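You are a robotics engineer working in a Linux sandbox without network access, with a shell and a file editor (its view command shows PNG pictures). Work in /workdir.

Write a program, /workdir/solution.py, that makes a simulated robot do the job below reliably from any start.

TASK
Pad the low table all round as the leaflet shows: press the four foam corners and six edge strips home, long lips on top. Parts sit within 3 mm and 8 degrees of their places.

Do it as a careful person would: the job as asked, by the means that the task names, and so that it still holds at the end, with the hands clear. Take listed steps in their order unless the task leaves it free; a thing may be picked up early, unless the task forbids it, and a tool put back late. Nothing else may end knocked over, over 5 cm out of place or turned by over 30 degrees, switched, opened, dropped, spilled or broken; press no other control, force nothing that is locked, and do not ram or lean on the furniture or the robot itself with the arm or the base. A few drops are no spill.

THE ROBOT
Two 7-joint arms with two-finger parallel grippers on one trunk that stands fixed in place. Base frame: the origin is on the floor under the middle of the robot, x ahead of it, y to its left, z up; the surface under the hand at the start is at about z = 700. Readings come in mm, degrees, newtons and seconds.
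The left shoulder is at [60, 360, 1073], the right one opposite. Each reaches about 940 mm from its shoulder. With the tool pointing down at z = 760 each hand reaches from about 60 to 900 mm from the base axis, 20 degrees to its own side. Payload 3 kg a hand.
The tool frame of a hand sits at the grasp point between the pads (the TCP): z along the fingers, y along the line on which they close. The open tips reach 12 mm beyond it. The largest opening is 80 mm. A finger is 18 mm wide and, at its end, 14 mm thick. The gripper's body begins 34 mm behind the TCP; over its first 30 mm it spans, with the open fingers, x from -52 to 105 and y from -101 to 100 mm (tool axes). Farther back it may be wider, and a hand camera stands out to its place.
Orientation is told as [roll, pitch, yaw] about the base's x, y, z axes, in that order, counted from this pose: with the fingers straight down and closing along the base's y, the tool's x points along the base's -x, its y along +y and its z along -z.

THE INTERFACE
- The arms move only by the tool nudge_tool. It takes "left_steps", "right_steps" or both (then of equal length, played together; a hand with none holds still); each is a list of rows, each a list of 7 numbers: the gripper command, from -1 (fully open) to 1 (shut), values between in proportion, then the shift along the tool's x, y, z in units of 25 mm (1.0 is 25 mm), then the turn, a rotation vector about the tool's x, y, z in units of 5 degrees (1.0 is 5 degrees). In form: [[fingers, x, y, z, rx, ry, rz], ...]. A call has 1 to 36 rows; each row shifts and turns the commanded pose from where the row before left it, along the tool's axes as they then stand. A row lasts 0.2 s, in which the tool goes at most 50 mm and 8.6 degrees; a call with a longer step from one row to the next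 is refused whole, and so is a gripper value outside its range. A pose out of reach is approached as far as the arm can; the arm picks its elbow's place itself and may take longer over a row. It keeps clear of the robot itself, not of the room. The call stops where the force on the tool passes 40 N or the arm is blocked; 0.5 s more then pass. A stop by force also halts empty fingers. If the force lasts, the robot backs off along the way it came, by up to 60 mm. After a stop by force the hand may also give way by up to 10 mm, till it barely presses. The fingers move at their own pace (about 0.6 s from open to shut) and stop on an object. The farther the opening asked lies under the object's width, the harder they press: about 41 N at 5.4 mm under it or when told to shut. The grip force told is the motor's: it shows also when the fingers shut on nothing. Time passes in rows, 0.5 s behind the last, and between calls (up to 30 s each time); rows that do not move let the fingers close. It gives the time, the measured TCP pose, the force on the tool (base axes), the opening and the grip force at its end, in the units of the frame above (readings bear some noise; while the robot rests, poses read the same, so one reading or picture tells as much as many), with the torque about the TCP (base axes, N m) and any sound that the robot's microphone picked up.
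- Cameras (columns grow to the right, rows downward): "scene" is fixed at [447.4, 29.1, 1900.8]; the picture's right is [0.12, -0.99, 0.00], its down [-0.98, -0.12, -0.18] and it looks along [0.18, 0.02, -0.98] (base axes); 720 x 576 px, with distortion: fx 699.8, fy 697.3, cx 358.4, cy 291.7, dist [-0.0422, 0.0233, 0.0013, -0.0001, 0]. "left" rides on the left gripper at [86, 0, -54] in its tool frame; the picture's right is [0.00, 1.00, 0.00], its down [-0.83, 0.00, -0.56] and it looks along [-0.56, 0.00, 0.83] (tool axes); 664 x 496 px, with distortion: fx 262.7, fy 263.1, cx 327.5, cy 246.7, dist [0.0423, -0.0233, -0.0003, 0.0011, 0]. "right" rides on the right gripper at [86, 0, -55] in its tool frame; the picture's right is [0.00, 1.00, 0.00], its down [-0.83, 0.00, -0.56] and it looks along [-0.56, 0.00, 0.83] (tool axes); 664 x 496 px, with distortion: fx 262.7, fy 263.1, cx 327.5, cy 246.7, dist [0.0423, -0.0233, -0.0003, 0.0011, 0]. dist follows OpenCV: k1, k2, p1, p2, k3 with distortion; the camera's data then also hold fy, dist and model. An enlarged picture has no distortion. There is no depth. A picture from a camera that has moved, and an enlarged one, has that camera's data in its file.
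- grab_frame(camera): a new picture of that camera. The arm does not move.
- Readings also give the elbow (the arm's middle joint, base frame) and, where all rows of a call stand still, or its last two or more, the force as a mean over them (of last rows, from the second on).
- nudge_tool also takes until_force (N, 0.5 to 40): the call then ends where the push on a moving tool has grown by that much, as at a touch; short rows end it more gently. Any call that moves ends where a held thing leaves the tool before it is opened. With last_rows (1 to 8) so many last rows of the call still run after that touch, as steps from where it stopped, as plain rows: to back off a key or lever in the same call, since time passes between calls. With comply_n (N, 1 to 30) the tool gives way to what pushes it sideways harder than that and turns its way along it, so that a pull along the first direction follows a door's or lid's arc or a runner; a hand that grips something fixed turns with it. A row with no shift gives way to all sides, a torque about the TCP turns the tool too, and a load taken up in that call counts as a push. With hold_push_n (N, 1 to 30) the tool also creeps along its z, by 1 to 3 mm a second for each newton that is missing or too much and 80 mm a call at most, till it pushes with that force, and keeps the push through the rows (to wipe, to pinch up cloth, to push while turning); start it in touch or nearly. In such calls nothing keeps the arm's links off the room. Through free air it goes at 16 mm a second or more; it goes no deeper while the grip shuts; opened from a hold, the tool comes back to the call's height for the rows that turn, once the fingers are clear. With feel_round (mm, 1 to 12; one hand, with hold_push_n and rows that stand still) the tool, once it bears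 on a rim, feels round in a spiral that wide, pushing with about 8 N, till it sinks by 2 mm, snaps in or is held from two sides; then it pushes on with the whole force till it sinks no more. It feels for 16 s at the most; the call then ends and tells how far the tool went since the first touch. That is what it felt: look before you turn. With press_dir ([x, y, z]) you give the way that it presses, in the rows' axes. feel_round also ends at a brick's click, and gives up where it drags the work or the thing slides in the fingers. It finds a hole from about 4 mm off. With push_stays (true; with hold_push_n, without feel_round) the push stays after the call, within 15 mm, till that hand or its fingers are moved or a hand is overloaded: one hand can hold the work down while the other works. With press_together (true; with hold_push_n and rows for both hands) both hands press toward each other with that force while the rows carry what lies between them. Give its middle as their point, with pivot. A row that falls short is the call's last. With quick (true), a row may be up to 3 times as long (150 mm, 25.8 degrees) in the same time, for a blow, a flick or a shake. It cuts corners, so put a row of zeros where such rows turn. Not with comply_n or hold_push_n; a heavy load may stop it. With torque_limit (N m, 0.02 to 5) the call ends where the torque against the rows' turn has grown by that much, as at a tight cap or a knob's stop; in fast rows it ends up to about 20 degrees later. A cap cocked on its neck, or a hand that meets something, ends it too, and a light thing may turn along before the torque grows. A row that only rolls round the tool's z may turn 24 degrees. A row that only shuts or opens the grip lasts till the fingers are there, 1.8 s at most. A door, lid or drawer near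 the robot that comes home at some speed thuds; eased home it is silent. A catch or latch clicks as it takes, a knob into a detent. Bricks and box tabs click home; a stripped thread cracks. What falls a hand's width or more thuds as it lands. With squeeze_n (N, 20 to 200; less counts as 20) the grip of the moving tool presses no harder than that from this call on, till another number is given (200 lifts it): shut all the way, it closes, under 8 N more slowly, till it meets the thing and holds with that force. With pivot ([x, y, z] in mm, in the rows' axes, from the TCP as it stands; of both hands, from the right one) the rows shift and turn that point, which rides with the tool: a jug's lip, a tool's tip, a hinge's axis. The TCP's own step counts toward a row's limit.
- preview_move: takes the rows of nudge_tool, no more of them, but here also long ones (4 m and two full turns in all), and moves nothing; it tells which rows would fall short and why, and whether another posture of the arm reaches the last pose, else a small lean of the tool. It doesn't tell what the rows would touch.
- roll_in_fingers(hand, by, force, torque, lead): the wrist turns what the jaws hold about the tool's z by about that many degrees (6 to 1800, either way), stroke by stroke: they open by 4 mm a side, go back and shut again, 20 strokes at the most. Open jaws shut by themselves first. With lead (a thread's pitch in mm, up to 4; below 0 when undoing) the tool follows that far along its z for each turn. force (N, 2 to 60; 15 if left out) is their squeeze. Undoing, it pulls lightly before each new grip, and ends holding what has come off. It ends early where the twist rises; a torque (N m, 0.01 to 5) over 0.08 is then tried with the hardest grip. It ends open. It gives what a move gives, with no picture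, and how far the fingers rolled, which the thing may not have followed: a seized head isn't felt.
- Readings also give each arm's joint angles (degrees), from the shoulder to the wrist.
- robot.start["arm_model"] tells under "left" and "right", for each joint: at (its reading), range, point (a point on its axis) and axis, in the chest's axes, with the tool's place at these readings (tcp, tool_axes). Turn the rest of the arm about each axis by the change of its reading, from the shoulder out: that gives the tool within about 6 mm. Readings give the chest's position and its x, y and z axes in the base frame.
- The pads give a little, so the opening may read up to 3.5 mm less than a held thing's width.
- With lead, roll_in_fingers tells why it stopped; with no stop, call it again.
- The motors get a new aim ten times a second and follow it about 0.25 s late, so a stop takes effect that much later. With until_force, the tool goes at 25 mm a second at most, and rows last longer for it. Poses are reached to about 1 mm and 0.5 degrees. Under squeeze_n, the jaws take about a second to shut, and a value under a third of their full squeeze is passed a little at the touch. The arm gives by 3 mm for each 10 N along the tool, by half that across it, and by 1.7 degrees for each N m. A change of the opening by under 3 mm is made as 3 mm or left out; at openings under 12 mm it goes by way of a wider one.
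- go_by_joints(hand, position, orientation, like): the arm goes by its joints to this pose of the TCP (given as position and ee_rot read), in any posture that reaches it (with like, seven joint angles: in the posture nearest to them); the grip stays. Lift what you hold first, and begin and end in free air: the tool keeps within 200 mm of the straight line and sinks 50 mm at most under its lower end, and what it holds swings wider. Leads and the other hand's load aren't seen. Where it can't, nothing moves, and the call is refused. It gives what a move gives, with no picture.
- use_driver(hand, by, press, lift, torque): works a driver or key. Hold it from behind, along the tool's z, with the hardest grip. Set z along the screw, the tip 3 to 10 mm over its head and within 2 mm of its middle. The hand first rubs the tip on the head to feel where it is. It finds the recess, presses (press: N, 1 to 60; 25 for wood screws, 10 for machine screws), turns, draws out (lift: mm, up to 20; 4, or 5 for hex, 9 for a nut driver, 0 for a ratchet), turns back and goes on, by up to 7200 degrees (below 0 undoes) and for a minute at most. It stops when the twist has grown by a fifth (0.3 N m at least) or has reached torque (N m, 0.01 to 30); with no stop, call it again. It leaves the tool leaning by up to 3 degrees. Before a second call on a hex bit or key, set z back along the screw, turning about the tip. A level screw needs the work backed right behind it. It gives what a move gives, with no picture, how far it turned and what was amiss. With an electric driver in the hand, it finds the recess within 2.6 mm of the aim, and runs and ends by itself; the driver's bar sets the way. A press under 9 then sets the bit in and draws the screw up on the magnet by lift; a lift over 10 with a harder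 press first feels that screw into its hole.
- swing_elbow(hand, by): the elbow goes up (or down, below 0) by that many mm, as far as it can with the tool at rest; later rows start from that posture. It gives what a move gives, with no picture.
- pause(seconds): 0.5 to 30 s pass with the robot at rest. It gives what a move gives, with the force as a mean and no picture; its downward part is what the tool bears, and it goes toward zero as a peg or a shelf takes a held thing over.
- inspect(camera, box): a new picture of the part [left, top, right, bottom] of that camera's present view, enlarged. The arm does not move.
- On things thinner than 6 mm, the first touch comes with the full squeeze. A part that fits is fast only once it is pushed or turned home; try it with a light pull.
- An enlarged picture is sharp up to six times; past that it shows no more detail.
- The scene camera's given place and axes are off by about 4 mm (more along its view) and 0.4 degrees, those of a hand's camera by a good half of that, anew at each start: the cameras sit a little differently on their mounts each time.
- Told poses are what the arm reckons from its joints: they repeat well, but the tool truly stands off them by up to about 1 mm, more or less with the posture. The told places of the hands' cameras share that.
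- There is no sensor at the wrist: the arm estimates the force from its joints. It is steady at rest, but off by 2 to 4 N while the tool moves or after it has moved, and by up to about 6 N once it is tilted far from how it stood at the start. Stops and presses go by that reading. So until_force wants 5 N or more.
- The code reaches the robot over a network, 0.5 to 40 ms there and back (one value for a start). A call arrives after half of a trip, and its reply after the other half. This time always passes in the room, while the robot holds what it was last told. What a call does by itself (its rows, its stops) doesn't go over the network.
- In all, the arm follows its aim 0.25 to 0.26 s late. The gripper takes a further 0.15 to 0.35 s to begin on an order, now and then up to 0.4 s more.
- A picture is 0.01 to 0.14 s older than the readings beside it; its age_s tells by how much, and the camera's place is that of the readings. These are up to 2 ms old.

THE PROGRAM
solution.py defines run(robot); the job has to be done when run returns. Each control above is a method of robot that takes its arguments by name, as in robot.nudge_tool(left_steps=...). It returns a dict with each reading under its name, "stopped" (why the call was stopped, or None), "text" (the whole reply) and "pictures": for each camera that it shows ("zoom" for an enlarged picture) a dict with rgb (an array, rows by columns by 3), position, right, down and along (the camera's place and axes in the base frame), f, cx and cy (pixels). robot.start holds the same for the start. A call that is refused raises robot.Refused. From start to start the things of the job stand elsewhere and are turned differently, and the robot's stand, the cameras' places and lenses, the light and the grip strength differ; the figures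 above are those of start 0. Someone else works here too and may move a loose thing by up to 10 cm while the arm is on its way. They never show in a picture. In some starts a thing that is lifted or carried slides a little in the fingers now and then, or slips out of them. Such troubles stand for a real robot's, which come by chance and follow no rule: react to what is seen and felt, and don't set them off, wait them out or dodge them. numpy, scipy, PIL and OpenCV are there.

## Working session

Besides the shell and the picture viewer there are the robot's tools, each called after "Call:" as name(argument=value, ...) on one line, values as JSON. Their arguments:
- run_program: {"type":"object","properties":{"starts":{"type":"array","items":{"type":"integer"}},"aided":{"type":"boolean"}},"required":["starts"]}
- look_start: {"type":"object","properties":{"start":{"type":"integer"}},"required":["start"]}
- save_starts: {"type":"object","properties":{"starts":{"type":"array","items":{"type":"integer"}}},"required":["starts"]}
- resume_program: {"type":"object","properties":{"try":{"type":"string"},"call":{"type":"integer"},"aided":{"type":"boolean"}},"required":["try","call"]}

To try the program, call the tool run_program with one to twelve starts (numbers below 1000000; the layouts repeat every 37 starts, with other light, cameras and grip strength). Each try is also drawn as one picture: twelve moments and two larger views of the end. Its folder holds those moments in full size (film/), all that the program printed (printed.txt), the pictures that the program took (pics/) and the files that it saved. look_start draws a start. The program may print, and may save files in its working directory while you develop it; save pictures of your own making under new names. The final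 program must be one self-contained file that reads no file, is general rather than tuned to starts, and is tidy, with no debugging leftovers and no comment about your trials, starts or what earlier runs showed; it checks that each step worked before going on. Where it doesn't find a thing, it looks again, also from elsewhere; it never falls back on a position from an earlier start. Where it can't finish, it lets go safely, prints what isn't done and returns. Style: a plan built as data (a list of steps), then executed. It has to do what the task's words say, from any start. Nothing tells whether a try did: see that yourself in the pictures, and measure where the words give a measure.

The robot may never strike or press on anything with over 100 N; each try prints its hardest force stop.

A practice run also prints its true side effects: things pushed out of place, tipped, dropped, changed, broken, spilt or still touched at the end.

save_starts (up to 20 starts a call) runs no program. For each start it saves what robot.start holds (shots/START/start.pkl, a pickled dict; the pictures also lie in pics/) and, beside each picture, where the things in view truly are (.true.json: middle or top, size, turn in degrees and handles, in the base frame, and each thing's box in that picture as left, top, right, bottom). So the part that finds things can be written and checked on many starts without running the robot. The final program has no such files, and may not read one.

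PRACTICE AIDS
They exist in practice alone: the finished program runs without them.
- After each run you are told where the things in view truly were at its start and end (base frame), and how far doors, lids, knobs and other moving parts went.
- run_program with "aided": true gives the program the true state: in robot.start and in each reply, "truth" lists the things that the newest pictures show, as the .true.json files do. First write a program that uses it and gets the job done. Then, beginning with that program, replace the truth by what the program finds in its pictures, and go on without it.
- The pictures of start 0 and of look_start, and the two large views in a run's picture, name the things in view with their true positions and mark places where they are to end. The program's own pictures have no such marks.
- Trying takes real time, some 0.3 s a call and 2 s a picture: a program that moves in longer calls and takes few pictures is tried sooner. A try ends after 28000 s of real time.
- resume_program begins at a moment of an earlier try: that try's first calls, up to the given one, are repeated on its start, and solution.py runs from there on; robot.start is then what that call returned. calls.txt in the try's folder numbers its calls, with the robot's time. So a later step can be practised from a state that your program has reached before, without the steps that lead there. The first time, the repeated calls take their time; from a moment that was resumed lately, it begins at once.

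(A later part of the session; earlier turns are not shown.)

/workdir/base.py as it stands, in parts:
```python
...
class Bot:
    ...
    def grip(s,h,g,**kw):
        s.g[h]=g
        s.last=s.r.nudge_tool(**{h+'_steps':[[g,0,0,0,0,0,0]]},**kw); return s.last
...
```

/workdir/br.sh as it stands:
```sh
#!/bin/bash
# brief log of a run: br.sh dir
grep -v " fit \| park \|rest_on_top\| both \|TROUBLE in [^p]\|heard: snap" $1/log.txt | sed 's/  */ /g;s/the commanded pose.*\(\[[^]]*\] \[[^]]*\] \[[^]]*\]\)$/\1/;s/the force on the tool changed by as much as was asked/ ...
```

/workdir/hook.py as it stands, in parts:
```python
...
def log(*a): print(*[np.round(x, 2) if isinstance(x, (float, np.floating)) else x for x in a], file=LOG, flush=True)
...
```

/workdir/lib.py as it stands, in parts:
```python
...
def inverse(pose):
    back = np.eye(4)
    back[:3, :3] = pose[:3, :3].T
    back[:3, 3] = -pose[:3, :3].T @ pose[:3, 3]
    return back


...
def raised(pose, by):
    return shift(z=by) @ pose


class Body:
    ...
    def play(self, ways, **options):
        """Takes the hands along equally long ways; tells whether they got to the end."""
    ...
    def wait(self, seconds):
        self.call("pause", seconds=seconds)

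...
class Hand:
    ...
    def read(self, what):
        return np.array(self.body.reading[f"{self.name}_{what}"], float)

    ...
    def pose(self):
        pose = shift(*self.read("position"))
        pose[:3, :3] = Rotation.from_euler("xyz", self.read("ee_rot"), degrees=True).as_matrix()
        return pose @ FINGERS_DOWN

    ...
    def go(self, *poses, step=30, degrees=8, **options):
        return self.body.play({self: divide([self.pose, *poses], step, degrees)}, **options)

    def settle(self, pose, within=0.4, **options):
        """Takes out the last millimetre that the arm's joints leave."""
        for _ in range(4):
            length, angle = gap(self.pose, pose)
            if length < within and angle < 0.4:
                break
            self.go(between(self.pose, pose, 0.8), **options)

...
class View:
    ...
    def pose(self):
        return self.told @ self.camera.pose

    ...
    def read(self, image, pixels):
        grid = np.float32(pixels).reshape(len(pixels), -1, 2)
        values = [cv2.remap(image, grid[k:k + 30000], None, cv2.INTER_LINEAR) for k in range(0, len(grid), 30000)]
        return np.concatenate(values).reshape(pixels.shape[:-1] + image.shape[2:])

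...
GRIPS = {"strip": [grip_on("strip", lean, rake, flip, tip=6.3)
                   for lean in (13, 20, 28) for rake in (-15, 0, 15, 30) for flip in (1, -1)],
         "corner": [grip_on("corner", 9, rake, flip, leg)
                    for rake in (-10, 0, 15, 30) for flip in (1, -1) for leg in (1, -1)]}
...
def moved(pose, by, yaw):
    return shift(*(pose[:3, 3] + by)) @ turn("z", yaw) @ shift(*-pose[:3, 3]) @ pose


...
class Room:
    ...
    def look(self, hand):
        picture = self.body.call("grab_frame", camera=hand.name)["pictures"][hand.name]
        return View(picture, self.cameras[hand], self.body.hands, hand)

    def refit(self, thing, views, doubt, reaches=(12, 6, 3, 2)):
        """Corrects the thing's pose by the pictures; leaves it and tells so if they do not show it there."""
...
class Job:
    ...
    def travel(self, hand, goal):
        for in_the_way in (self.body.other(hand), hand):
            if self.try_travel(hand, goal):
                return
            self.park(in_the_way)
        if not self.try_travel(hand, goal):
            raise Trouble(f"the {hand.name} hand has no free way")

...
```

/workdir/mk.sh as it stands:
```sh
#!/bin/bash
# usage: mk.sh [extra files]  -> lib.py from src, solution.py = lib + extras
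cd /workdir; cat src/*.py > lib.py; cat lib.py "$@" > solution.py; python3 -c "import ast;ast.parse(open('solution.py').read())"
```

```bash
cd /workdir; ./br.sh runs/027_start22 | tail -90; echo ======; ./br.sh runs/027_start10
```

```text
 #150 examine err [-0.4 1.4 1.6] dyaw 0.1 tilt 0.5/90 0.98 0.78 0.8 0.84 0.76 0.77
 #158 stopped in row 1 (right hand): the held thing left the tool; [] [-1.2, 0.9, -0.6] [-0.8, -1.5, -1.1]
 TROUBLE in pad stopped in row 1 (right hand): the held thing left the tool; the commanded pose is now the measured one
#158 t=212 recover
#158 t=212 pad one strip first long side
 #160 stopped in row 8 (right hand): the held thing left the tool; [] [0.8, -0.5, 0.2] [1.5, -2.3, 0.3]
 TROUBLE in pad stopped in row 8 (right hand): the held thing left the tool; the commanded pose is now the measured one
#160 t=216 recover
#160 t=216 pad one strip first long side
 #168 take_places block 2 [0.9 0.5 0. ] err [ 1.2 -0.1 0.8] dyaw -0.3 tilt 2.9/3
 #195 push_home True past 0.51 F -8.41 [-0.2 -8.9 6.8] hold [-0.4 1. 0.1] curve -10:3 -10:4 -8:5 -7:4 -5:5 -5:5 -3:5 -2:6 -1:7 1:7
#200 t=256 pad the other strip first long side
 #200 choose right [ 732.9 -304.9 731.5] grip 3
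 #202 examine err [-0.2 1.7 1.8] dyaw 0.1 tilt 0.6/90 0.98 0.82 0.81 0.86 0.77 0.79
 #207 stopped in row 1 (right hand): the held thing left the tool; [] [-0.8, -0.3, 0.1] [0.4, -0.7, 1.7]
 #220 take_places block 2 [ 0.6 0.2 -0.6] err [-0.7 -1.2 1.3] dyaw 0.2 tilt 3.4/3
 #244 push_home True past 0.5 F -6.06 [ 0.8 -6.1 1.8] hold [ 0.1 0.8 -0.5] curve -8:3 -7:5 -6:5 -5:5 -3:5 -2:5 -1:6 1:6
#249 t=314 pad one corner second long side
 #249 choose left [565.9 399.8 731.3] grip 4
 #251 examine err [-0.1 -0.4 0.4] dyaw -0.2 tilt 0.4/90 0.92 0.0 0.06 0.64
 #260 stopped in row 6 (left hand): the held thing left the tool; [] [1.2, 0.7, 1.1] [2.6, -1.1, 0.1]
 TROUBLE in pad stopped in row 6 (left hand): the held thing left the tool; the commanded pose is now the measured one
#260 t=332 recover
#260 t=332 pad one corner second long side
 #270 take_places block 2 [ 1.5 -4. -1.8] err [0.3 0.8 2. ] dyaw 0.4 tilt 3.6/3
 #300 push_home True past -0.35 F -4.46 [3.5 3.1 2.7] hold [ 1.1 -4.1 -1.8] curve -8:1 -8:1 -6:1 -5:1 -3:2 -2:2 -2:5 -0:4
#305 t=375 pad the other corner second long side
 #305 choose left [568.2 305.5 729.3] grip 0
 #307 examine err [-0.8 0.1 -0.1] dyaw -0.4 tilt 1.0/90 0.92 0.0 0.05 0.56
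 #320 stopped in row 8 (left hand): the held thing left the tool; [] [0.1, -0.7, 0.5] [2.1, -0.1, -0.8]
 TROUBLE in pad stopped in row 8 (left hand): the held thing left the tool; the commanded pose is now the measured one
#320 t=399 recover
#320 t=399 pad the other corner second long side
 #330 take_places block 2 [ 0.3 -0.4 -1.1] err [0.3 0.6 1.7] dyaw 0.5 tilt 2.8/3
 #350 stopped in row 4 (left hand): touch; [] [-0.3, 2.2, 4.1] [0.2, 0.0, -1.3]
 #368 push_home True past 2.6 F -11.53 [-10.3 5.9 13.7] hold [ 6.4 -0.6 -0.6] curve -20:1 -19:3 -18:3 -17:7 -16:5 -14:5 -14:7 -11:6 -11:7 -10:10/0.1 -7:9 -6:6 -6:7 -3:7 -2:11/0.0 0:6 1:7 2:13/0.0 3:12/-0.1
#373 t=450 pad the strip of one short side
 #373 choose left [661. 366.1 733.5] grip 2
 TROUBLE in pad the strip does not lie as it seemed to
#375 t=457 recover
#375 t=457 pad the strip of one short side
 #375 choose left [660.8 365.1 732.4] grip 2
 TROUBLE in pad the strip does not lie as it seemed to
#377 t=464 recover
#377 t=464 pad the strip of one short side
 #377 choose left [661.3 363.2 737. ] grip 2
 TROUBLE in pad the strip does not lie as it seemed to
#379 t=471 recover
#379 t=471 pad the strip of one short side
 #379 choose left [661. 365.2 732.1] grip 2
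 #381 examine err [-0.5 1.9 1.9] dyaw -0.2 tilt 1.4/90 0.85 0.83 0.82 0.81 0.75 0.72
 #402 take_places block 3 [ 1.6 -1.2 -0.5] err [0.5 0.7 1.8] dyaw 0.4 tilt 3.2/3
 #435 push_home True past 1.73 F -4.32 [3.8 1.2 6.1] hold [ 1.2 -1.5 -0.3] curve -10:0 -8:1 -7:1 -6:2 -5:4 -4:3 -2:3 0:2 1:5 2:4
#440 t=545 pad the strip other short side
 #441 choose right [ 659.9 -305.5 732.4] grip 10
 #443 examine err [ 0.6 -1.3 2.5] dyaw -0.1 tilt 1.3/90 0.98 0.78 0.84 0.87 0.77 0.78
 #452 stopped in row 1 (right hand): the held thing left the tool; [] [0.7, -0.2, 0.2] [1.8, -1.6, 0.8]
 TROUBLE in pad stopped in row 1 (right hand): the held thing left the tool; the commanded pose is now the measured one
#452 t=563 recover
#452 t=563 pad the strip other short side
 #462 take_places block 2 [0.3 0.2 0.7] err [ 0.2 -0.5 1.9] dyaw -0.2 tilt 3.1/3
 #496 push_home True past 5.46 F -16.12 [-14.8 -7.6 5.8] hold [12. 3.7 -0.8] curve -9:3 -8:4 -6:3 -5:4 -4:5 -2:3 -1:7 -0:8 0:10/-0.1 2:10/-0.1 2:13/-0.1 4:13/-0.0 4:16/-0.1 5:18/-0.1
#501 t=616 pad one strip second long side
 #502 choose left [732.4 365.9 732.4] grip 3
 #504 examine err [-0.8 0.8 2.5] dyaw 0.1 tilt 0.7/90 1.0 0.85 0.82 0.85 0.77 0.8
 #517 stopped in row 13 (left hand): the held thing left the tool; [] [0.3, -0.1, -0.4] [1.5, -2.1, -0.2]
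 TROUBLE in pad stopped in row 13 (left hand): the held thing left the tool; the commanded pose is now the measured one
#517 t=643 recover
#517 t=643 pad one strip second long side
 #527 take_places block 2 [ 0.9 -1.8 -0.3] err [ 0.5 -0.9 1.1] dyaw 0.2 tilt 3.0/3
 #543 stopped in row 7 (left hand): the held thing left the tool; ['heard: thud'] [1.3, 0.8, 2.3] [2.5, -2.3, -0.3]
 #557 push_home False past 10.19 F -4.13 [-0.5 4.2 0.4] hold [ 2.6 -2.5 -0.3] curve -8:1 -7:0 -5:-0 -4:-1 -3:-0 -1:-1 -0:-0 2:-0 3:-0 4:-0 6:0 7:-0 8:2 9:3 10:4
 TROUBLE in pad the strip has not snapped on
#558 t=686 recover
#563 t=691 search
#567 t=702 pad one strip second long side
 #567 choose left [805.1 365.3 732.1] grip 12
 #569 examine err [-0.7 1.4 0.8] dyaw -0.0 tilt 1.0/90 0.91 0.81 0.83 0.86 0.75 0.74
 #577 stopped in row 1 (left hand): the held thing left the tool; [] [-0.5, -0.3, 1.9] [2.1, -2.4, 0.5]
 TROUBLE in pad stopped in row 1 (left hand): the held thing left the tool; the commanded pose is now the measured one
#577 t=719 recover
#577 t=719 pad one strip second long side
 #587 take_places block 2 [1.9 0.3 0. ] err [1.4 0.3 1.9] dyaw -0.5 tilt 3.3/3
 #611 stopped in row 4 (left hand): touch; [] [2.0, 0.5, 0.5] [1.6, -2.3, -0.5]
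 #635 push_home False past 5.23 F -34.41 [-8.6 33.4 2.5] hold [ 8.9 -28.3 3.4] curve -16:-8 -16:-6 -15:-4 -14:-2 -13:-1 -12:-0 -11:0 -11:2 -10:4 -9:5 -8:6 -7:7 -6:8 -4:10/-0.0 -4:11/0.0 -2:12/-0.1 -2:15/-0.2 -1:16/-0.1 0:18/-0.0 1
 TROUBLE in pad the strip has not snapped on
#636 t=786 recover
#638 t=788 pad one strip second long side
 #648 take_places block 2 [ 1.6 -0.3 0.9] err [0.5 0.1 1.8] dyaw 0.4 tilt 3.3/3
 TROUBLE in pad the table has moved
======
#0 t=0 survey
 #10 survey [ 0.1 -0.6 0.3 -0.5 0.2 0.1] [-2.2 -1.3 -3.2 -0. 0.1 -0.1] 10 [646.4 154.2 849.1] err [0.1 0.8 2. ] dyaw -0.2 tilt 3.2/3
#10 t=21 bring_within_reach
#24 t=65 pad one corner first long side
 #24 choose right [ 665.4 -203.1 732.5] grip 7
 #26 examine err [ 0.4 -0.4 0.3] dyaw 0.3 tilt 1.2/90 0.94 0.01 0.04 0.52
 #45 take_places block 0 [-1.7 -0.5 0.5] err [ 0.5 2.4 -1.2] dyaw 0.3 tilt 3.8/3
 #74 push_home True past 2.42 F -3.72 [ 2.1 -2.9 4.3] hold [-2.7 -0.4 0.2] curve -11:3 -10:5 -9:4 -8:4 -6:5 -3:2 -2:3 0:2 1:1 2:3 2:4
#79 t=127 pad the other corner first long side
 #79 choose right [ 667. -107.4 732.2] grip 3
 #81 examine err [ 0.1 -1. -0.4] dyaw 0.3 tilt 1.2/90 0.93 0.01 0.03 0.51
 #88 stopped in row 4 (right hand): the held thing left the tool; [] [-1.2, 1.4, 0.6] [-0.8, 1.1, -0.5]
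 TROUBLE in pad stopped in row 4 (right hand): the held thing left the tool; the commanded pose is now the measured one
#88 t=139 recover
#88 t=139 pad the other corner first long side
 TROUBLE in pad the corner is not in the fingers
#96 t=156 recover
#99 t=159 search
#104 t=173 pad the other corner first long side
 #104 choose right [664.4 -99.8 733.3] grip 8
 #106 examine err [ 0.4 -1.8 0.5] dyaw -0.8 tilt 0.4/90 0.99 0.01 0.18 0.71
 #115 stopped in row 2 (right hand): the held thing left the tool; [] [-1.8, 0.1, 1.9] [-1.0, 0.2, -0.8]
 TROUBLE in pad stopped in row 2 (right hand): the held thing left the tool; the commanded pose is now the measured one
#115 t=190 recover
#115 t=190 pad the other corner first long side
 #117 stopped in row 12 (right hand): the held thing left the tool; [] [-1.7, 1.7, 0.0] [-0.8, -0.1, 1.0]
 TROUBLE in pad stopped in row 12 (right hand): the held thing left the tool; the commanded pose is now the measured one
#117 t=199 recover
#117 t=199 pad the other corner first long side
 #118 ['heard: thud'] [-1.0, -0.3, 1.0] [-0.8, -0.2, 1.8]
 TROUBLE in pad the corner is not in the fingers
```

View /workdir/start0/pics/000_scene.png

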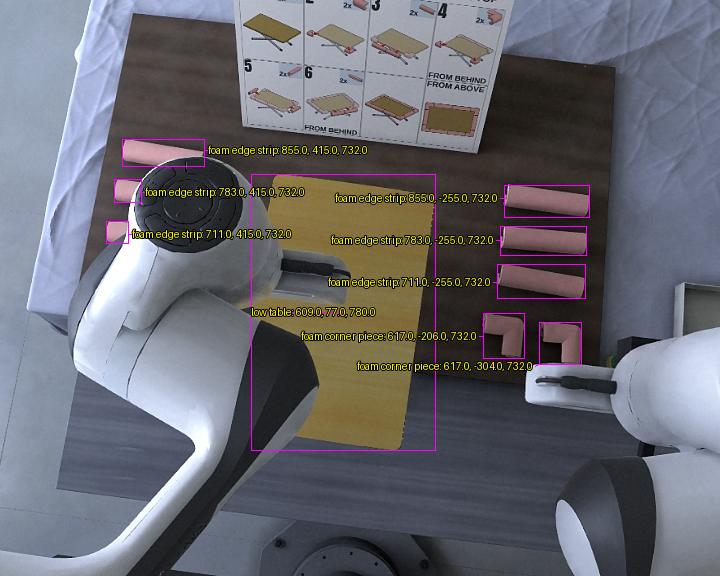

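```bash
cd /workdir; for d in runs/027_start22 runs/027_start10 runs/026_start14 runs/026_start22; do echo == $d; grep -E "choose|open [0-9]|left the tool" $d/log.txt | sed -E 's/.*(#[0-9]+) fit (\w+) (\w+).*(open.*)/\4/; s/.*stopped.*/LEFT/; s/.*choose (\w+).*grip/\n\1 grip/' | tr '\n' ' ' | sed 's/ \(left\|right\) grip/\n\1 grip/g; s/open //g'; echo; done; for d in runs/025_*; do echo == $d; grep -E "choose|open [0-9]|left the tool" $d/log.txt | sed -E 's/.*(#[0-9]+) fit (\w+) (\w+).*(open.*)/\4/; s/.*stopped.*/LEFT/; s/.*choose (\w+).*grip/\n\1 grip/' | tr '\n' ' ' | sed 's/ \(left\|right\) grip/\n\1 grip/g; s/open //g'; echo; done | head -70
```

```text
== runs/027_start22

right grip 3 57.3 2.5N 57.3 2.7N 66.6 23.7N 66.6 24.2N 66.6 23.9N 
right grip 4 
right grip 4 57.0 2.6N 57.0 2.9N 66.7 24.2N 66.7 23.8N 66.7 23.9N 
right grip 3 LEFT LEFT LEFT LEFT LEFT 29.3 2.6N 29.3 2.7N 29.3 2.5N 31.8 8.8N 33.3 12.2N 
right grip 3 LEFT 29.1 3.5N 29.1 2.8N 29.1 3.0N 33.6 11.0N 33.8 12.9N 
left grip 4 LEFT LEFT LEFT 56.6 2.7N 56.6 2.4N 64.8 21.3N 65.0 22.0N 65.0 21.4N 
left grip 0 LEFT LEFT LEFT 56.8 2.8N 56.8 2.9N 62.9 17.2N 65.4 23.7N 65.4 23.1N 
left grip 2 
left grip 2 
left grip 2 
left grip 2 29.9 2.1N 29.4 1.9N 29.8 2.1N 33.4 11.3N 33.4 10.8N 
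right grip 10 LEFT LEFT 30.6 3.3N 30.6 3.0N 30.6 3.0N 35.8 14.7N 35.8 14.3N 
left grip 3 LEFT LEFT LEFT 29.8 2.4N 29.8 2.1N 29.8 2.0N 33.3 10.5N 33.3 10.7N LEFT 
left grip 12 LEFT LEFT 30.7 2.8N 30.7 2.6N 30.7 2.6N 35.8 14.9N 35.8 15.0N 32.6 8.0N 32.6 7.5N 32.6 7.4N 32.6 7.5N 33.3 9.0N 
== runs/027_start10

right grip 7 57.1 3.3N 57.1 3.8N 66.7 16.9N 66.7 16.9N 66.7 17.0N 
right grip 3 LEFT LEFT 
right grip 8 LEFT LEFT LEFT LEFT LEFT 
== runs/026_start14

left grip 7 55.6 3.5N   TROUBLE in choose no corner can be brought there   TROUBLE in choose no corner can be brought there   TROUBLE in choose no corner can be brought there   TROUBLE in choose no corner can be brought there 
== runs/026_start22

right grip 3 56.3 2.8N 
right grip 3 
right grip 3 56.2 3.3N   TROUBLE in choose no corner can be brought there   TROUBLE in choose no corner can be brought there 
== runs/025_start1

left grip 0 55.7 3.3N 55.7 2.7N 66.9 35.8N 66.9 36.1N 66.6 36.0N 66.6 36.0N 66.6 35.9N 66.6 35.9N 66.6 35.7N 66.6 35.9N 
right grip 10 55.4 3.2N 55.4 3.2N 65.9 36.2N 65.9 36.5N 65.9 36.0N 
right grip 3 
right grip 3 27.8 3.3N 27.8 3.2N 27.8 3.5N 33.6 23.4N 33.3 21.9N 33.3 22.5N 33.3 22.5N 33.0 21.3N 33.0 21.4N 33.0 20.9N 33.0 20.4N 32.6 20.7N 
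== runs/025_start10

left grip 0 LEFT LEFT 
left grip 0 LEFT LEFT LEFT 
left grip 0 55.8 4.2N 55.8 4.5N 66.3 26.9N 66.3 27.0N 66.3 27.0N 
right grip 6 LEFT 56.1 4.3N 56.1 3.8N 66.3 26.5N 66.3 27.4N 66.3 26.8N 66.0 27.1N 66.0 27.3N 66.0 27.5N 65.0 27.0N 65.0 27.2N 65.3 27.0N 65.3 27.1N 65.3 26.9N 65.3 26.6N 65.3 27.0N 65.3 27.2N 65.3 27.2N 65.3 27.2N 65.3 26.7N 65.3 26.4N 
== runs/025_start11

right grip 3 56.0 3.8N 56.0 4.0N 66.1 35.3N 66.1 35.2N 66.1 34.9N 
right grip 6 LEFT LEFT 
right grip 6 56.0 4.0N 56.0 3.6N 66.8 34.8N 66.8 35.2N 66.8 35.5N 
right grip 13 29.7 3.6N 29.7 3.7N 29.7 3.2N 33.8 22.4N 33.5 20.4N 32.9 19.9N 32.9 19.2N 32.9 18.7N 32.9 19.3N 33.1 20.7N LEFT 
right grip 11 29.9 3.6N 29.9 3.8N 29.9 3.1N 35.6 26.0N 34.7 23.6N 
right grip 13 29.3 4.1N 29.3 3.3N 29.3 3.5N 35.6 24.0N 35.6 23.7N 
left grip 5 56.5 3.0N 56.5 2.8N 66.2 35.8N 66.2 35.3N 66.2 34.4N   TROUBLE in choose no corner can be brought there   TROUBLE in choose no corner can be brought there   TROUBLE in choose no corner can be brought there   TROUBLE in choose no corner can be brought there 
== runs/025_start13

right grip 3 56.1 3.6N 56.1 3.8N 66.7 33.9N 66.7 33.9N 66.7 34.0N 
right grip 6 LEFT 56.1 3.5N 56.1 3.8N 65.7 34.4N 65.7 33.8N 65.7 34.4N 
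right grip 13 LEFT 29.4 4.3N 29.4 3.7N 29.4 4.3N 35.3 31.6N 35.3 31.3N 
right grip 13 29.4 4.2N 29.4 4.1N 29.4 4.4N 35.6 34.0N 35.6 33.6N 
left grip 5 
left grip 4 LEFT 56.1 3.5N 56.1 3.6N 66.0 33.8N 66.0 33.6N 66.0 34.2N 
left grip 9 55.5 3.9N 55.5 4.6N 66.3 33.8N 66.3 34.3N 66.3 34.4N 
left grip 0 LEFT   TROUBLE in choose no strip can be brought there   TROUBLE in choose no strip can be brought there   TROUBLE in choose no strip can be brought there 
== runs/025_start14

left grip 4 LEFT 56.0 3.1N 56.2 2.7N 66.4 26.7N 66.4 27.1N 66.4 27.3N 66.6 27.0N 66.6 27.2N 66.6 27.3N 66.4 26.7N 66.4 27.2N 66.6 27.0N 66.4 27.1N 66.4 27.5N 66.4 26.9N 66.4 27.3N 
right grip 6 LEFT 56.2 3.5N 56.2 3.3N 66.4 27.0N 66.4 26.9N 66.4 26.9N 66.6 26.5N 66.6 27.1N 66.6 27.4N 66.6 27.2N 66.6 26.7N 66.4 27.2N 66.4 27.4N 66.4 26.7N 66.4 27.0N 66.4 27.3N 
== runs/025_start3

right grip 7 LEFT LEFT 56.3 2.5N 56.3 2.6N 66.1 24.2N 66.1 24.3N 66.1 24.3N 
left grip 3 LEFT LEFT 
left grip 3 56.3 2.1N 56.3 2.6N 66.3 23.9N 66.1 24.2N 66.1 24.0N 
right grip 2 
right grip 13 29.6 4.0N 29.6 4.1N 29.6 3.7N 35.7 23.9N 35.7 24.0N 
right grip 13 29.9 4.0N 29.9 3.9N 29.9 3.2N 35.5 23.7N 35.5 24.3N 
left grip 5 55.4 2.8N 55.6 3.2N 66.5 23.7N 66.5 23.8N 66.5 23.7N 
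right grip 4 55.8 2.9N 55.8 3.0N 66.8 24.0N 66.8 24.4N 66.8 23.7N 
left grip 2 28.6 4.3N 28.6 4.2N 28.6 4.1N 33.8 22.6N 33.8 22.3N 
right grip 11 29.8 3.7N 29.8 3.5N 29.8 3.6N 35.5 23.2N 35.5 24.3N 
left grip 10 29.2 4.0N 29.2 4.0N 29.2 4.1N 35.5 24.2N 35.5 23.7N 35.5 24.0N 35.5 23.8N 35.5 24.5N LEFT LEFT LEFT 28.7 2.7N 28.7 2.5N 28.7 2.7N 32.8 15.5N 
== runs/025_start4

right grip 7 55.8 3.5N 55.8 3.7N 65.9 44.8N 65.9 45.4N 65.9 44.5N 
right grip 10 55.8 3.7N 55.8 3.8N 65.9 45.2N 65.9 45.1N 65.9 44.9N 
right grip 13 LEFT 29.2 3.0N 29.2 3.8N 29.2 3.7N 33.9 28.7N 33.9 29.0N 33.5 25.8N 33.5 25.5N 33.5 25.4N 33.5 25.6N 33.5 25.5N 33.1 24.9N 33.1 24.9N 33.1 24.9N 33.1 25.2N 33.1 24.7N 32.8 24.0N 32.8 24.3N 32.8 23.6N 32.8 23.8N 
== runs/025_start5

left grip 4 LEFT LEFT 55.4 3.0N 55.4 2.7N 67.0 24.7N 67.0 25.1N 67.0 25.2N 
right grip 6 
right grip 7 55.4 3.2N 55.4 2.8N 66.6 24.8N 66.6 25.8N 66.6 24.7N 
left grip 2 LEFT 
left grip 2 27.9 3.5N 27.9 3.6N 27.9 3.7N 33.7 24.7N 33.7 24.4N 
right grip 3 27.9 4.3N 27.9 4.3N 27.9 4.7N 34.0 23.3N 34.0 23.2N   TROUBLE in choose no corner can be brought there   TROUBLE in choose no corner can be brought there   TROUBLE in choose no corner can be brought there   TROUBLE in choose no corner can be brought there 
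== runs/025_start6

right grip 7 56.2 2.5N 56.2 3.0N 66.2 24.2N 66.2 24.4N 66.2 24.3N 
right grip 10 LEFT LEFT LEFT 55.9 2.4N 55.9 2.4N 65.0 24.0N 65.0 23.9N 65.0 24.1N 
right grip 13 29.7 4.5N 29.7 4.3N 29.7 4.9N 33.3 21.7N 33.3 21.3N 33.3 18.0N 33.3 17.1N 33.3 17.0N 33.2 17.8N 33.2 17.3N 31.9 13.8N 31.9 13.1N 31.9 13.2N 31.9 13.0N 31.9 13.6N 31.7 12.8N 31.7 12.1N 31.7 12.7N 31.7 12.7N 31.7 12.5N 
== runs/025_start7

right grip 6 LEFT 56.2 2.6N 56.2 3.0N 65.9 34.6N 65.9 34.1N 65.9 33.8N 
right grip 3 LEFT 55.8 3.3N 55.8 3.3N 65.5 34.3N 65.5 33.8N 65.5 34.4N 
```

```bash
cd /workdir; sed -n 78,122p runs/027_start10/calls.txt | cut -c1-220; ls runs | sed 's/_.*//' | uniq | tr '\n' ' '; grep -l "== dz" runs/*/log.txt
```

```text
78 126.7 s nudge_tool
79 126.7 s grab_frame
80 130.1 s nudge_tool
81 130.1 s grab_frame
82 131.5 s nudge_tool
83 131.6 s grab_frame
84 133.7 s nudge_tool
85 134.4 s nudge_tool
86 135.8 s nudge_tool
87 137.8 s pause
88 138.7 s nudge_tool
89 142.4 s nudge_tool
90 150.4 s nudge_tool
91 152.7 s nudge_tool
92 152.7 s grab_frame
93 152.7 s grab_frame
94 153.8 s pause
95 154.8 s pause
96 155.8 s pause
97 156.8 s pause
98 157.8 s pause
99 158.8 s pause
100 163.9 s nudge_tool
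101 171.8 s nudge_tool
102 173.1 s nudge_tool
103 173.1 s grab_frame
104 173.1 s grab_frame
105 180.3 s nudge_tool
106 180.3 s grab_frame
107 181.7 s nudge_tool
108 181.7 s grab_frame
109 183.9 s nudge_tool
110 184.6 s nudge_tool
111 185.3 s nudge_tool
112 186.0 s nudge_tool
113 187.5 s nudge_tool
114 189.5 s pause
115 190.1 s nudge_tool
116 195.8 s nudge_tool
117 198.7 s nudge_tool
118 199.9 s nudge_tool
119 206.8 s nudge_tool
120 206.8 s grab_frame
121 206.8 s grab_frame
122 207.9 s pause
003 004 005 006 007 008 009 010 011 012 013 014 015 016 017 018 019 020 021 022 023 024 025 026 027 runs/024_start22/log.txt
```

```bash
cd /workdir; cut -c1-250 runs/024_start22/log.txt; sed -n 1,60p runs/027_start10/log.txt | cut -c1-200 | tail -28
```

```text
  #249 fit corner None ok 0.92 120 moved [-0.8  0.9  0.3 -0.1 -0.1  0.1] err [-0.9  0.8  0.5] dyaw -0.1 tilt 0.9/90 
    #253 stopped in row 1 (left hand): the held thing left the tool; the commanded pose is now the measured one []
== dz 0 squeeze 6.5 open 62.4 [7.1, 8.3, 0.9, 0.5]
  #256 fit corner left ok 0.65 87 moved [ 4.1  0.1 -6.8 -3.  -1.8  0.9] err [ 0.4 -1.9  2.6] dyaw 0.8 tilt 2.8/90 open 62.4 0.5N
  #261 fit corner None ok 0.89 115 moved [ 4.7  1.7  0.  -0.1 -0.1  1.1] err [-0.4  0.8  0.5] dyaw 0.1 tilt 0.7/90 
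== dz 0 squeeze 10 open 58.9 [2.1, 2.0, 2.3, 1.8]
  #272 fit corner left ok 0.88 97 moved [-0.2  1.3  0.5  0.1  0.5  0.1] err [-1.3  1.3  0.4] dyaw 0.5 tilt 0.8/91 open 58.9 1.8N
  #277 fit corner None ok 0.95 119 moved [ 0.2  0.8  0.  -0.1 -0.  -0.5] err [-0.1  0.2  0.5] dyaw -0.5 tilt 0.6/90 
== dz 0 squeeze 15 open 54.2 [3.6, 3.7, 3.4, 3.5]
  #288 fit corner left ok 0.81 86 moved [ 0.2  2.4  0.3  2.3 -2.7  0.7] err [-0.7  1.8 -0.1] dyaw 0.2 tilt 2.9/93 open 54.2 3.5N
  #293 fit corner None ok 0.94 122 moved [ 1.2  2.   0.2 -0.1 -0.1 -0.4] err [-0.3  0.6  0.7] dyaw 0.1 tilt 0.5/90 
== dz 0 squeeze 22 open 48.5 [7.4, 7.6, 7.5, 7.8]
  #304 fit corner left ok 0.75 79 moved [0.9 1.8 0.3 0.5 0.1 1.8] err [-0.2  1.7  0.7] dyaw 2.0 tilt 1.0/90 open 48.5 7.8N
  #309 fit corner None ok 0.90 111 moved [ 1.1  0.7 -0.  -0.1 -0.   0.3] err [0.2 0.6 0.7] dyaw 0.4 tilt 0.4/90 
== dz 1.5 squeeze 10 open 58.9 [1.8, 2.3, 2.2, 1.7]
  #320 fit corner left ok 0.82 94 moved [ 0.8  0.9 -0.5  0.7  1.   0.4] err [-0.6  1.9  0.3] dyaw 1.1 tilt 1.4/90 open 58.9 1.7N
  #325 fit corner None ok 0.91 118 moved [ 1.3 -0.4  0.1 -0.1 -0.   0.2] err [-0.7  0.8  0.8] dyaw -0.3 tilt 0.4/90 
== dz 1.5 squeeze 15 open 54.6 [3.8, 3.3, 4.1, 3.5]
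  #336 fit corner left ok 0.75 85 moved [-0.6  1.5  0.2  0.1  0.6  1.1] err [-0.8  1.8 -0.1] dyaw 0.7 tilt 0.8/90 open 54.6 3.5N
  #341 fit corner None ok 0.91 111 moved [ 1.4  1.1 -0.1 -0.  -0.  -0.1] err [-0.   1.1  0.7] dyaw -0.4 tilt 0.3/90 
== dz 3 squeeze 15 open 54.6 [3.5, 4.0, 4.2, 4.3]
  #349 fit corner left ok 0.71 77 moved [0.  1.9 0.1 0.3 0.6 0.5] err [-1.   2.1  0.2] dyaw 0.2 tilt 1.3/89 open 54.6 4.3N
  #354 fit corner None ok 0.94 118 moved [ 0.4  0.2 -0.  -0.   0.   0.1] err [-0.3  0.6  0.7] dyaw -0.3 tilt 0.3/90 
== dz 3 squeeze 10 open 59.0 [1.7, 1.9, 2.2, 2.4]
  #363 fit corner left ok 0.82 89 moved [ 0.6  1.1 -0.3  0.9  0.9  0.5] err [-0.8  2.  -0. ] dyaw 0.4 tilt 1.7/89 open 59.0 2.4N
  #368 fit corner None ok 0.90 113 moved [ 1.8  0.2  0.1  0.  -0.  -0.1] err [0.1 0.7 0.8] dyaw -0.4 tilt 0.3/90 
    #376 stopped in row 1 (left hand): the held thing left the tool; the commanded pose is now the measured one []
== dz 1.5 squeeze 6.5 open 61.8 [1.3, 1.7, 1.3, 1.5]
  #379 fit corner left ok 0.84 97 moved [ 0.4  1.7 -0.2  0.5  1.   0.7] err [-1.6  1.7 -0.4] dyaw 0.9 tilt 1.0/90 open 61.8 1.5N
  #386 fit strip None ok 0.70 99 moved [ 1.6  0.5  0.5 -0.4  0.2 -0.6] err [-0.4  0.5  0.7] dyaw 0.2 tilt 1.6/90 
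== dz 0 squeeze 6.5 open 32.2 [2.1, 1.3, 1.9, 1.7]
  #397 fit strip left ok 0.97 126 moved [-1.5  0.5  0.7 -1.  -2.4 -0.3] err [-0.2  2.   0.7] dyaw 0.3 tilt 1.1/92 open 32.2 1.7N
  #402 fit strip None ok 0.84 114 moved [-0.   0.3  0.4 -0.6  0.2 -0.4] err [-0.5  1.7  1.1] dyaw -0.2 tilt 1.4/90 
== dz 0 squeeze 10 open 29.6 [3.5, 3.6, 3.2, 3.6]
  #413 fit strip left ok 0.96 126 moved [-0.6 -0.9 -0.3 -0.5 -1.8 -0.1] err [-0.9  1.   1. ] dyaw 0.1 tilt 0.7/91 open 29.6 3.6N
  #418 fit strip None ok 0.89 127 moved [-0.6  1.3  0.2 -0.7  0.2  0. ] err [-0.1  4.1  1.4] dyaw -0.2 tilt 1.4/90 
== dz 0 squeeze 14 open 26.2 [5.8, 6.4, 6.7, 5.8]
  #429 fit strip left ok 0.91 108 moved [-1.2 -3.5  1.  -0.4 -2.5 -0.2] err [-0.4  1.   2.8] dyaw -0.6 tilt 0.9/96 open 26.2 5.8N
  #434 fit strip None ok 0.88 127 moved [ 2.  -0.4  0.2 -0.2  0.1  0. ] err [-0.1  2.5  1.5] dyaw -0.1 tilt 1.5/90 
== dz 1.5 squeeze 10 open 29.4 [2.7, 3.1, 2.9, 3.2]
  #445 fit strip left ok 0.85 107 moved [-1.3 -2.1  1.4 -0.3 -2.1 -0.1] err [-0.9  0.6  2.6] dyaw -0.2 tilt 1.2/95 open 29.4 3.2N
  #450 fit strip None ok 0.85 112 moved [ 0.3  1.1 -0.1 -0.2 -0.   0.1] err [-0.8  2.6  1.4] dyaw -0.1 tilt 1.6/90 
    #456 stopped in row 1 (left hand): the force on the tool passed its limit at 40 N (the readings are from after the  []
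== dz 1.5 squeeze 14 open 25.8 [4.9, 5.8, 5.4, 5.1]
  #461 fit strip left ok 0.82 93 moved [-0.3 -1.3  1.8 -0.6 -6.3 -0.3] err [-0.7  0.5  3.6] dyaw -0.5 tilt 5.0/101 open 25.8 5.1N
  #466 fit strip None ok 0.88 128 moved [ 4.   1.8  0.1 -0.   0.   0.1] err [-0.7  3.2  1.4] dyaw 0.0 tilt 1.6/90 
    #472 stopped in row 1 (left hand): the force on the tool passed its limit at 40 N (the readings are from after the  []
== dz 3 squeeze 14 open 23.7 [0.7, 0.0, 0.0, 0.2]
  #477 fit strip left FAIL 0.43 61 moved [0. 0. 0. 0. 0. 0.] err [-21.4   3.7  11.5] dyaw 0.2 tilt 2.1/26 open 23.7 0.2N
  #482 fit strip None FAIL 0.44 68 moved [0. 0. 0. 0. 0. 0.] err [-18.8   3.2   6.9] dyaw 0.0 tilt 1.6/26 
  #79 fit table None ok 0.94 189 moved [-3.4  2.7  1.8 -1.   0.8 -0.4] err [-0.6  0.1  0.7] dyaw 0.3 tilt 3.1/3 
#79 t=127 pad the other corner of the first long side
  #79 choose right [ 667.  -107.4  732.2] grip 3
  #81 examine err [ 0.1 -1.  -0.4] dyaw 0.3 tilt 1.2/90 0.93 0.01 0.03 0.51
  #83 fit corner None ok 0.78 180 moved [-0.4 -0.4  0.7 -1.2  0.4 -0.3] err [-0.3 -1.4  0.3] dyaw 0.0 tilt 0.1/90 
    #88 stopped in row 4 (right hand): the held thing left the tool; the commanded pose is now the measured one [] [-1.2, 1.4, 0.6] [-0.8, 1.1, -0.5]
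  TROUBLE in pad stopped in row 4 (right hand): the held thing left the tool; the commanded pose is now the measured one
#88 t=139 recover
#88 t=139 pad the other corner of the first long side
  TROUBLE in take_places the corner is not in the fingers
  TROUBLE in pad the corner is not in the fingers
#96 t=156 recover
#99 t=159 search
  #104 fit table None ok 0.93 323 moved [-0.3  1.4  2.4  0.3 -0.1 -0.6] err [-0.9  1.8  3.1] dyaw -0.3 tilt 3.3/3 
#104 t=173 pad the other corner of the first long side
  #104 choose right [664.4 -99.8 733.3] grip 8
  #106 examine err [ 0.4 -1.8  0.5] dyaw -0.8 tilt 0.4/90 0.99 0.01 0.18 0.71
  #108 fit corner None ok 0.94 181 moved [-0.   0.2  0.3  0.5 -0.2  0.1] err [ 0.3 -1.6  0.8] dyaw -0.7 tilt 0.6/90 
    #115 stopped in row 2 (right hand): the held thing left the tool; the commanded pose is now the measured one [] [-1.8, 0.1, 1.9] [-1.0, 0.2, -0.8]
  TROUBLE in pad stopped in row 2 (right hand): the held thing left the tool; the commanded pose is now the measured one
#115 t=190 recover
#115 t=190 pad the other corner of the first long side
    #117 stopped in row 12 (right hand): the held thing left the tool; the commanded pose is now the measured one [] [-1.7, 1.7, 0.0] [-0.8, -0.1, 1.0]
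  TROUBLE in take_places stopped in row 12 (right hand): the held thing left the tool; the commanded pose is now the measured one
  TROUBLE in pad stopped in row 12 (right hand): the held thing left the tool; the commanded pose is now the measured one
#117 t=199 recover
#117 t=199 pad the other corner of the first long side
    #118  ['heard: thud'] [-1.0, -0.3, 1.0] [-0.8, -0.2, 1.8]
```

```bash
cd /workdir; cat > x3.py <<'EOF'
def open_to(self, width, n=200):
    self.asked = float(np.clip(width, 0, 80)); self.body.play({self: [self.pose]}, squeeze_n=n)
def insist(hand, way, **k):
    stops = 0
    for p in way:
        for _ in range(6):
            if hand.go(p, **k): break
            stops += 1
    return stops
def trial(job,hand,guard,grip,dz,squeeze,n=200):
    b=job.body; hand.asked=min(80,grip.width+14)
    hand.go(raised(guard.pose@grip.pose,35)); v=job.room.look(hand)
    if not job.room.refit(guard,[v],(8,8,.5,.5,.5,10),(25,12,6,3,2)): return False
    goal=raised(guard.pose@grip.pose,dz)
    hand.go(raised(goal,20),goal,step=6); hand.settle(goal); open_to(hand,grip.width-squeeze,n); b.wait(1.5)
    F=[float(hand.read('gripper_force'))]; p0=guard.pose
    guard.carrier,guard.pose,guard.width=hand,inverse(hand.pose)@guard.pose,grip.width
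    S=[insist(hand,[raised(goal,20)],step=5)]; F.append(float(hand.read('gripper_force'))); up=raised(goal,20)
    for k in range(2):
        S.append(insist(hand,[raised(up,105),moved(raised(up,105),(-60,0,0),-40),raised(up,105),up],step=36,degrees=8.1)); F.append(float(hand.read('gripper_force')))
    log('== dz',dz,'squeeze',squeeze,n,'open',hand.opening,F,'stops',S)
    job.room.refit(guard,[job.room.look(hand)],(3,3,3,6,6,6),(20,10,5,3,2))
    hand.go(raised(goal,1),step=3,until_force=8); open_to(hand,grip.width+14); b.wait(.6); guard.carrier,guard.pose=None,p0
    return True
def test(job):
    hand=job.hands[1]; guard=min(job.loose,key=lambda g:np.linalg.norm(g.pose[:2,3]-hand.pose[:2,3])+99*(g.kind!='corner'))
    guard.pose[2,3]=732.2
    for dz,sq,n in ((0,22,200),(0,18,200),(0,26,200),(0,22,20),(0,15,200),(0,18,20),(0,12,200)):
        if not trial(job,hand,guard,GRIPS['corner'][3],dz,sq,n): break
    guard=min(job.loose,key=lambda g:np.linalg.norm(g.pose[:2,3]-(750,-200))+999*(g.kind!='strip')); guard.pose[2,3]=732.2
    hand.go(raised(hand.pose,60)); job.travel(hand,raised(guard.pose@GRIPS['strip'][11].pose,60))
    for gi,dz,sq,n in ((11,0,10,200),(19,0,10,200),(19,0,13,200),(11,0,13,200),(19,0,16,200),(3,0,10,200),(19,0,7.5,200),(11,0,7.5,200)):
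        log('grip',gi)
        if not trial(job,hand,guard,GRIPS['strip'][gi],dz,sq,n): break
EOF
python3 res.py 027_start10 83 x3.py; python3 - <<'EOF'
from lib import *
for k in ('strip','corner'):
    for i,g in enumerate(GRIPS[k]): print(k,i,np.round(g.pose[:3,3],1),round(g.width,1),round(g.cost,2))
EOF
```

```text
strip 0 [-3.1  0.  16.5] 36.8 0.47
strip 1 [-3.1  0.  16.5] 36.8 0.47
strip 2 [-2.7  0.  14.6] 36.8 0.22
strip 3 [-2.7  0.  14.6] 36.8 0.22
strip 4 [-3.1  0.  16.5] 36.8 0.97
strip 5 [-3.1  0.  16.5] 36.8 0.97
strip 6 [-3.3  0.  17.4] 36.8 1.72
strip 7 [-3.3  0.  17.4] 36.8 1.72
strip 8 [-4.4  0.  14. ] 38.0 0.25
strip 9 [-4.4  0.  14. ] 38.0 0.25
strip 10 [-3.7  0.  12.2] 38.0 0.0
strip 11 [-3.7  0.  12.2] 38.0 0.0
strip 12 [-4.4  0.  14. ] 38.0 0.75
strip 13 [-4.4  0.  14. ] 38.0 0.75
strip 14 [-4.7  0.  14.9] 38.0 1.5
strip 15 [-4.7  0.  14.9] 38.0 1.5
strip 16 [-5.   0.  10.9] 39.2 0.53
strip 17 [-5.   0.  10.9] 39.2 0.53
strip 18 [-4.1  0.   9.2] 39.2 0.28
strip 19 [-4.1  0.   9.2] 39.2 0.28
strip 20 [-5.   0.  10.9] 39.2 1.03
strip 21 [-5.   0.  10.9] 39.2 1.03
strip 22 [-5.4  0.  11.8] 39.2 1.78
strip 23 [-5.4  0.  11.8] 39.2 1.78
corner 0 [-1.1  8.3 15.4] 68.3 0.11
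corner 1 [-1.1 -8.3 15.4] 68.3 1.11
corner 2 [-1.1  8.3 15.4] 68.3 1.11
corner 3 [-1.1 -8.3 15.4] 68.3 0.11
corner 4 [-1.   8.4 14. ] 68.3 0.0
corner 5 [-1.  -8.4 14. ] 68.3 1.0
corner 6 [-1.   8.4 14. ] 68.3 1.0
corner 7 [-1.  -8.4 14. ] 68.3 0.0
corner 8 [-1.2  8.2 15.9] 68.3 0.25
corner 9 [-1.2 -8.2 15.9] 68.3 1.25
corner 10 [-1.2  8.2 15.9] 68.3 1.25
corner 11 [-1.2 -8.2 15.9] 68.3 0.25
corner 12 [-1.3  8.1 16.9] 68.3 1.0
corner 13 [-1.3 -8.1 16.9] 68.3 2.0
corner 14 [-1.3  8.1 16.9] 68.3 2.0
corner 15 [-1.3 -8.1 16.9] 68.3 1.0
```

Call:
resume_program(try="027_start10", call=83, aided=true)

```text
start 10: the program ran to its end; ended at 390 s after 214 calls; force stops 2, the hardest at 77 N; side effects: none; picture: runs/028_start10/film.png
truly, at the start (base frame, mm): low table middle [650.0, 153.0, 780.0], turned -8.0 degrees; foam corner piece middle [668.0, 455.0, 732.0], turned 41.0 degrees; foam corner piece middle [667.0, -106.0, 732.0], turned 44.0 degrees; foam corner piece middle [667.0, -204.0, 732.0], turned 47.0 degrees; foam corner piece middle [666.0, 549.0, 732.0], turned 50.0 degrees; foam edge strip middle [761.0, 515.0, 732.0], turned -88.0 degrees; foam edge strip middle [761.0, -155.0, 732.0], turned -93.0 degrees; foam edge strip middle [833.0, 515.0, 732.0], turned -91.0 degrees; foam edge strip middle [833.0, -155.0, 732.0], turned -88.0 degrees; foam edge strip middle [905.0, 514.0, 732.0], turned -93.0 degrees; foam edge strip middle [905.0, -155.0, 732.0], turned -91.0 degrees
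truly, at the end (base frame, mm): low table middle [553.0, 159.0, 780.0], turned -8.0 degrees; foam corner piece middle [668.0, 455.0, 732.0], turned 41.0 degrees; foam corner piece middle [640.0, -84.0, 732.0], turned 22.0 degrees; foam corner piece middle [712.0, 25.0, 857.0], turned 37.0 degrees; foam corner piece middle [666.0, 549.0, 732.0], turned 50.0 degrees; foam edge strip middle [761.0, 515.0, 732.0], turned -88.0 degrees; foam edge strip middle [748.0, -155.0, 732.0], turned -92.0 degrees; foam edge strip middle [833.0, 515.0, 732.0], turned -91.0 degrees; foam edge strip middle [795.0, -65.0, 732.0], turned -83.0 degrees; foam edge strip middle [905.0, 515.0, 732.0], turned -93.0 degrees; foam edge strip middle [905.0, -155.0, 732.0], turned -91.0 degrees; sponge middle [622.0, -335.0, 716.0]; spare corner guard middle [659.0, -439.0, 719.0], turned -134.0 degrees; guard tray middle [705.0, -495.0, 717.0], turned -90.0 degrees; dark work board middle [885.0, 180.0, 707.0], turned -90.0 degrees; spare corner guard middle [752.0, -553.0, 719.0], turned 44.0 degrees
truly, parts that move: spray bottle trigger turns from 0 (shut) to 20 (open) degrees: -0 at the start, -0 to -0 on the way, -0 at the end
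```

```bash
cd /workdir; cut -c1-220 runs/028_start10/log.txt | sed 's/the commanded pose is now the measured one//'
```

```text
  #85 fit corner None ok 0.93 122 moved [-0.6 -0.4  0.  -0.4  0.  -0.6] err [-0.5 -1.5  0.2] dyaw -0.2 tilt 0.8/90 
== dz 0 squeeze 22 200 open 48.2 [9.7, 9.9, 9.7, 9.9] stops [0, 0, 0]
  #99 fit corner right ok 0.79 72 moved [-0.8 -1.8 -0.1 -3.9 -3.3 -1.3] err [-1.3 -2.2 -0.4] dyaw -2.0 tilt 5.0/94 open 48.2 9.9N
  #104 fit corner None ok 0.86 114 moved [ 1.4 -0.4 -0.2 -0.2  0.  -0.5] err [ 0.2 -1.2 -0. ] dyaw 0.3 tilt 0.6/90 
== dz 0 squeeze 18 200 open 51.5 [6.7, 6.5, 6.9, 7.1] stops [0, 0, 0]
  #121 fit corner right ok 0.85 80 moved [-1.3 -2.  -0.3 -2.1 -0.7 -1.5] err [-2.  -2.2 -0.8] dyaw -1.4 tilt 1.6/91 open 51.5 7.1N
  #126 fit corner None ok 0.92 126 moved [ 0.3 -0.9  0.  -0.3  0.  -0. ] err [-0.2 -1.4  0. ] dyaw 0.3 tilt 0.3/90 
== dz 0 squeeze 26 200 open 45.2 [13.5, 14.1, 13.5, 13.9] stops [0, 0, 0]
  #142 fit corner right ok 0.86 75 moved [-1.6 -2.5 -0.7 -1.5  0.2 -0.7] err [-1.9 -3.  -1.7] dyaw -0.4 tilt 1.3/91 open 45.2 13.9N
  #147 fit corner None ok 0.89 120 moved [ 0.5 -0.2 -0.  -0.1  0.2 -0.5] err [-0.4 -1.   0. ] dyaw -0.2 tilt 0.1/90 
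== dz 0 squeeze 22 20 open 48.5 [8.8, 9.3, 9.6, 10.0] stops [0, 0, 0]
  #164 fit corner right ok 0.90 79 moved [-0.9 -2.6  0.1 -0.9 -0.1 -0.4] err [-1.9 -3.2 -1.3] dyaw -1.0 tilt 1.1/91 open 48.5 10.0N
  #169 fit corner None ok 0.90 120 moved [ 0.7 -0.7 -0.2 -0.1  0.  -0.1] err [-0.4 -1.  -0.2] dyaw -0.3 tilt 0.1/90 
    #175 stopped in row 1 (right hand): the held thing left the tool;  [] [-1.2, 0.3, 1.5] [-1.9, -0.3, 0.4]
== dz 0 squeeze 15 200 open 54.1 [6.2, 6.0, 5.7, 5.4] stops [0, 0, 0]
  #186 fit corner right ok 0.83 74 moved [-0.2 -1.5 -0.9 -1.8 -1.4 -1.9] err [-1.7 -2.8 -1.6] dyaw -1.2 tilt 2.4/91 open 54.1 5.4N
  #191 fit corner None ok 0.90 119 moved [ 1.3 -0.2  0.5 -0.1  0.1 -0.3] err [-0.5 -1.3  0.3] dyaw 0.4 tilt 0.2/90 
== dz 0 squeeze 18 20 open 51.5 [3.4, 6.4, 6.0, 6.3] stops [0, 0, 0]
  #208 fit corner right ok 0.87 84 moved [ 0.7 -1.3 -3.  -4.7 -4.1 -1.5] err [-1.  -1.7 -0.4] dyaw -0.4 tilt 6.7/95 open 51.5 6.3N
  #213 fit corner None ok 0.91 121 moved [ 3.6 -2.1 -0.2  0.   0.  -0.7] err [-0.5 -1.4  0.1] dyaw -0.3 tilt 0.2/90 
    #221 stopped in row 5 (right hand): the held thing left the tool;  ['heard: thud'] [-2.3, 0.7, 2.8] [-1.4, 1.7, -0.7]
== dz 0 squeeze 12 200 open 56.1 [3.8, 3.5, 0.0, 0.0] stops [0, 1, 0]
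  #228 fit corner right FAIL 0.13 12 moved [0. 0. 0. 0. 0. 0.] err [-26.2 -13.6  20. ] dyaw 21.2 tilt 0.3/90 open 56.1 0.0N
    #229 stopped in row 6 (right hand): the force on the tool changed by as much as was asked; the commanded pose now l [] [-2.3, -1.2, 1.0] [-0.7, 1.1, 0.3]
grip 11
  #235 fit strip None ok 1.00 141 moved [ 2.3  2.2  0.9 -0.   0.2 -0. ] err [1.3 1.2 1.2] dyaw 0.0 tilt 2.4/90 
    #237 stopped in row 1 (right hand): the held thing left the tool;  [] [-1.5, 1.3, 2.2] [-1.6, 2.1, -0.4]
== dz 0 squeeze 10 200 open 27.7 [7.9, 7.1, 7.0, 7.9] stops [0, 0, 0]
  #248 fit strip right ok 0.65 87 moved [ 2.  -0.8 -1.5 -1.3 -0.5 -0.2] err [ 2.1  0.8 -0.8] dyaw -0.7 tilt 3.3/89 open 27.7 7.9N
grip 19
  #253 fit strip None ok 0.68 99 moved [-0.5  1.   0.1 -0.3 -0.1  0.4] err [ 1.7  1.2 -0.8] dyaw -0.5 tilt 2.5/102 
    #259 stopped in row 1 (right hand): the force on the tool passed its limit at 77 N (the readings are from after the [] [-0.7, 1.1, 1.7] [-1.3, 0.8, -0.1]
== dz 0 squeeze 10 200 open 30.4 [4.1, 4.3, 3.6, 3.7] stops [0, 0, 0]
  #270 fit strip right ok 0.79 85 moved [ 1.3  0.1 -0.2  0.6 -4.8 -0.3] err [1.5 1.6 1.7] dyaw 0.3 tilt 7.5/105 open 30.4 3.7N
grip 19
  #275 fit strip None ok 0.67 110 moved [ 2.7 -0.1  0.1 -0.2 -0.1  0.3] err [ 2.4  2.1 -0.6] dyaw -0.3 tilt 2.5/102 
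    #281 stopped in row 1 (right hand): the force on the tool passed its limit at 49 N (the readings are from after the [] [-2.4, 0.3, 1.0] [-1.6, 1.6, -1.0]
== dz 0 squeeze 13 200 open 27.1 [0.0, 5.5, 5.5, 5.5] stops [0, 0, 0]
  #292 fit strip right ok 0.70 74 moved [ 2.9 -0.  -0.1  3.9 -2.7  1. ] err [-0.5  4.4  5.9] dyaw 0.8 tilt 6.7/108 open 27.1 5.5N
    #293 stopped in row 7 (right hand): the force on the tool changed by as much as was asked; the commanded pose now l [] [-3.1, 1.7, 2.1] [-1.2, 1.3, 0.1]
grip 11
  #297 fit strip None FAIL 0.07 11 moved [0. 0. 0. 0. 0. 0.] err [16.4  2.6  0.8] dyaw -0.3 tilt 2.5/171 
```

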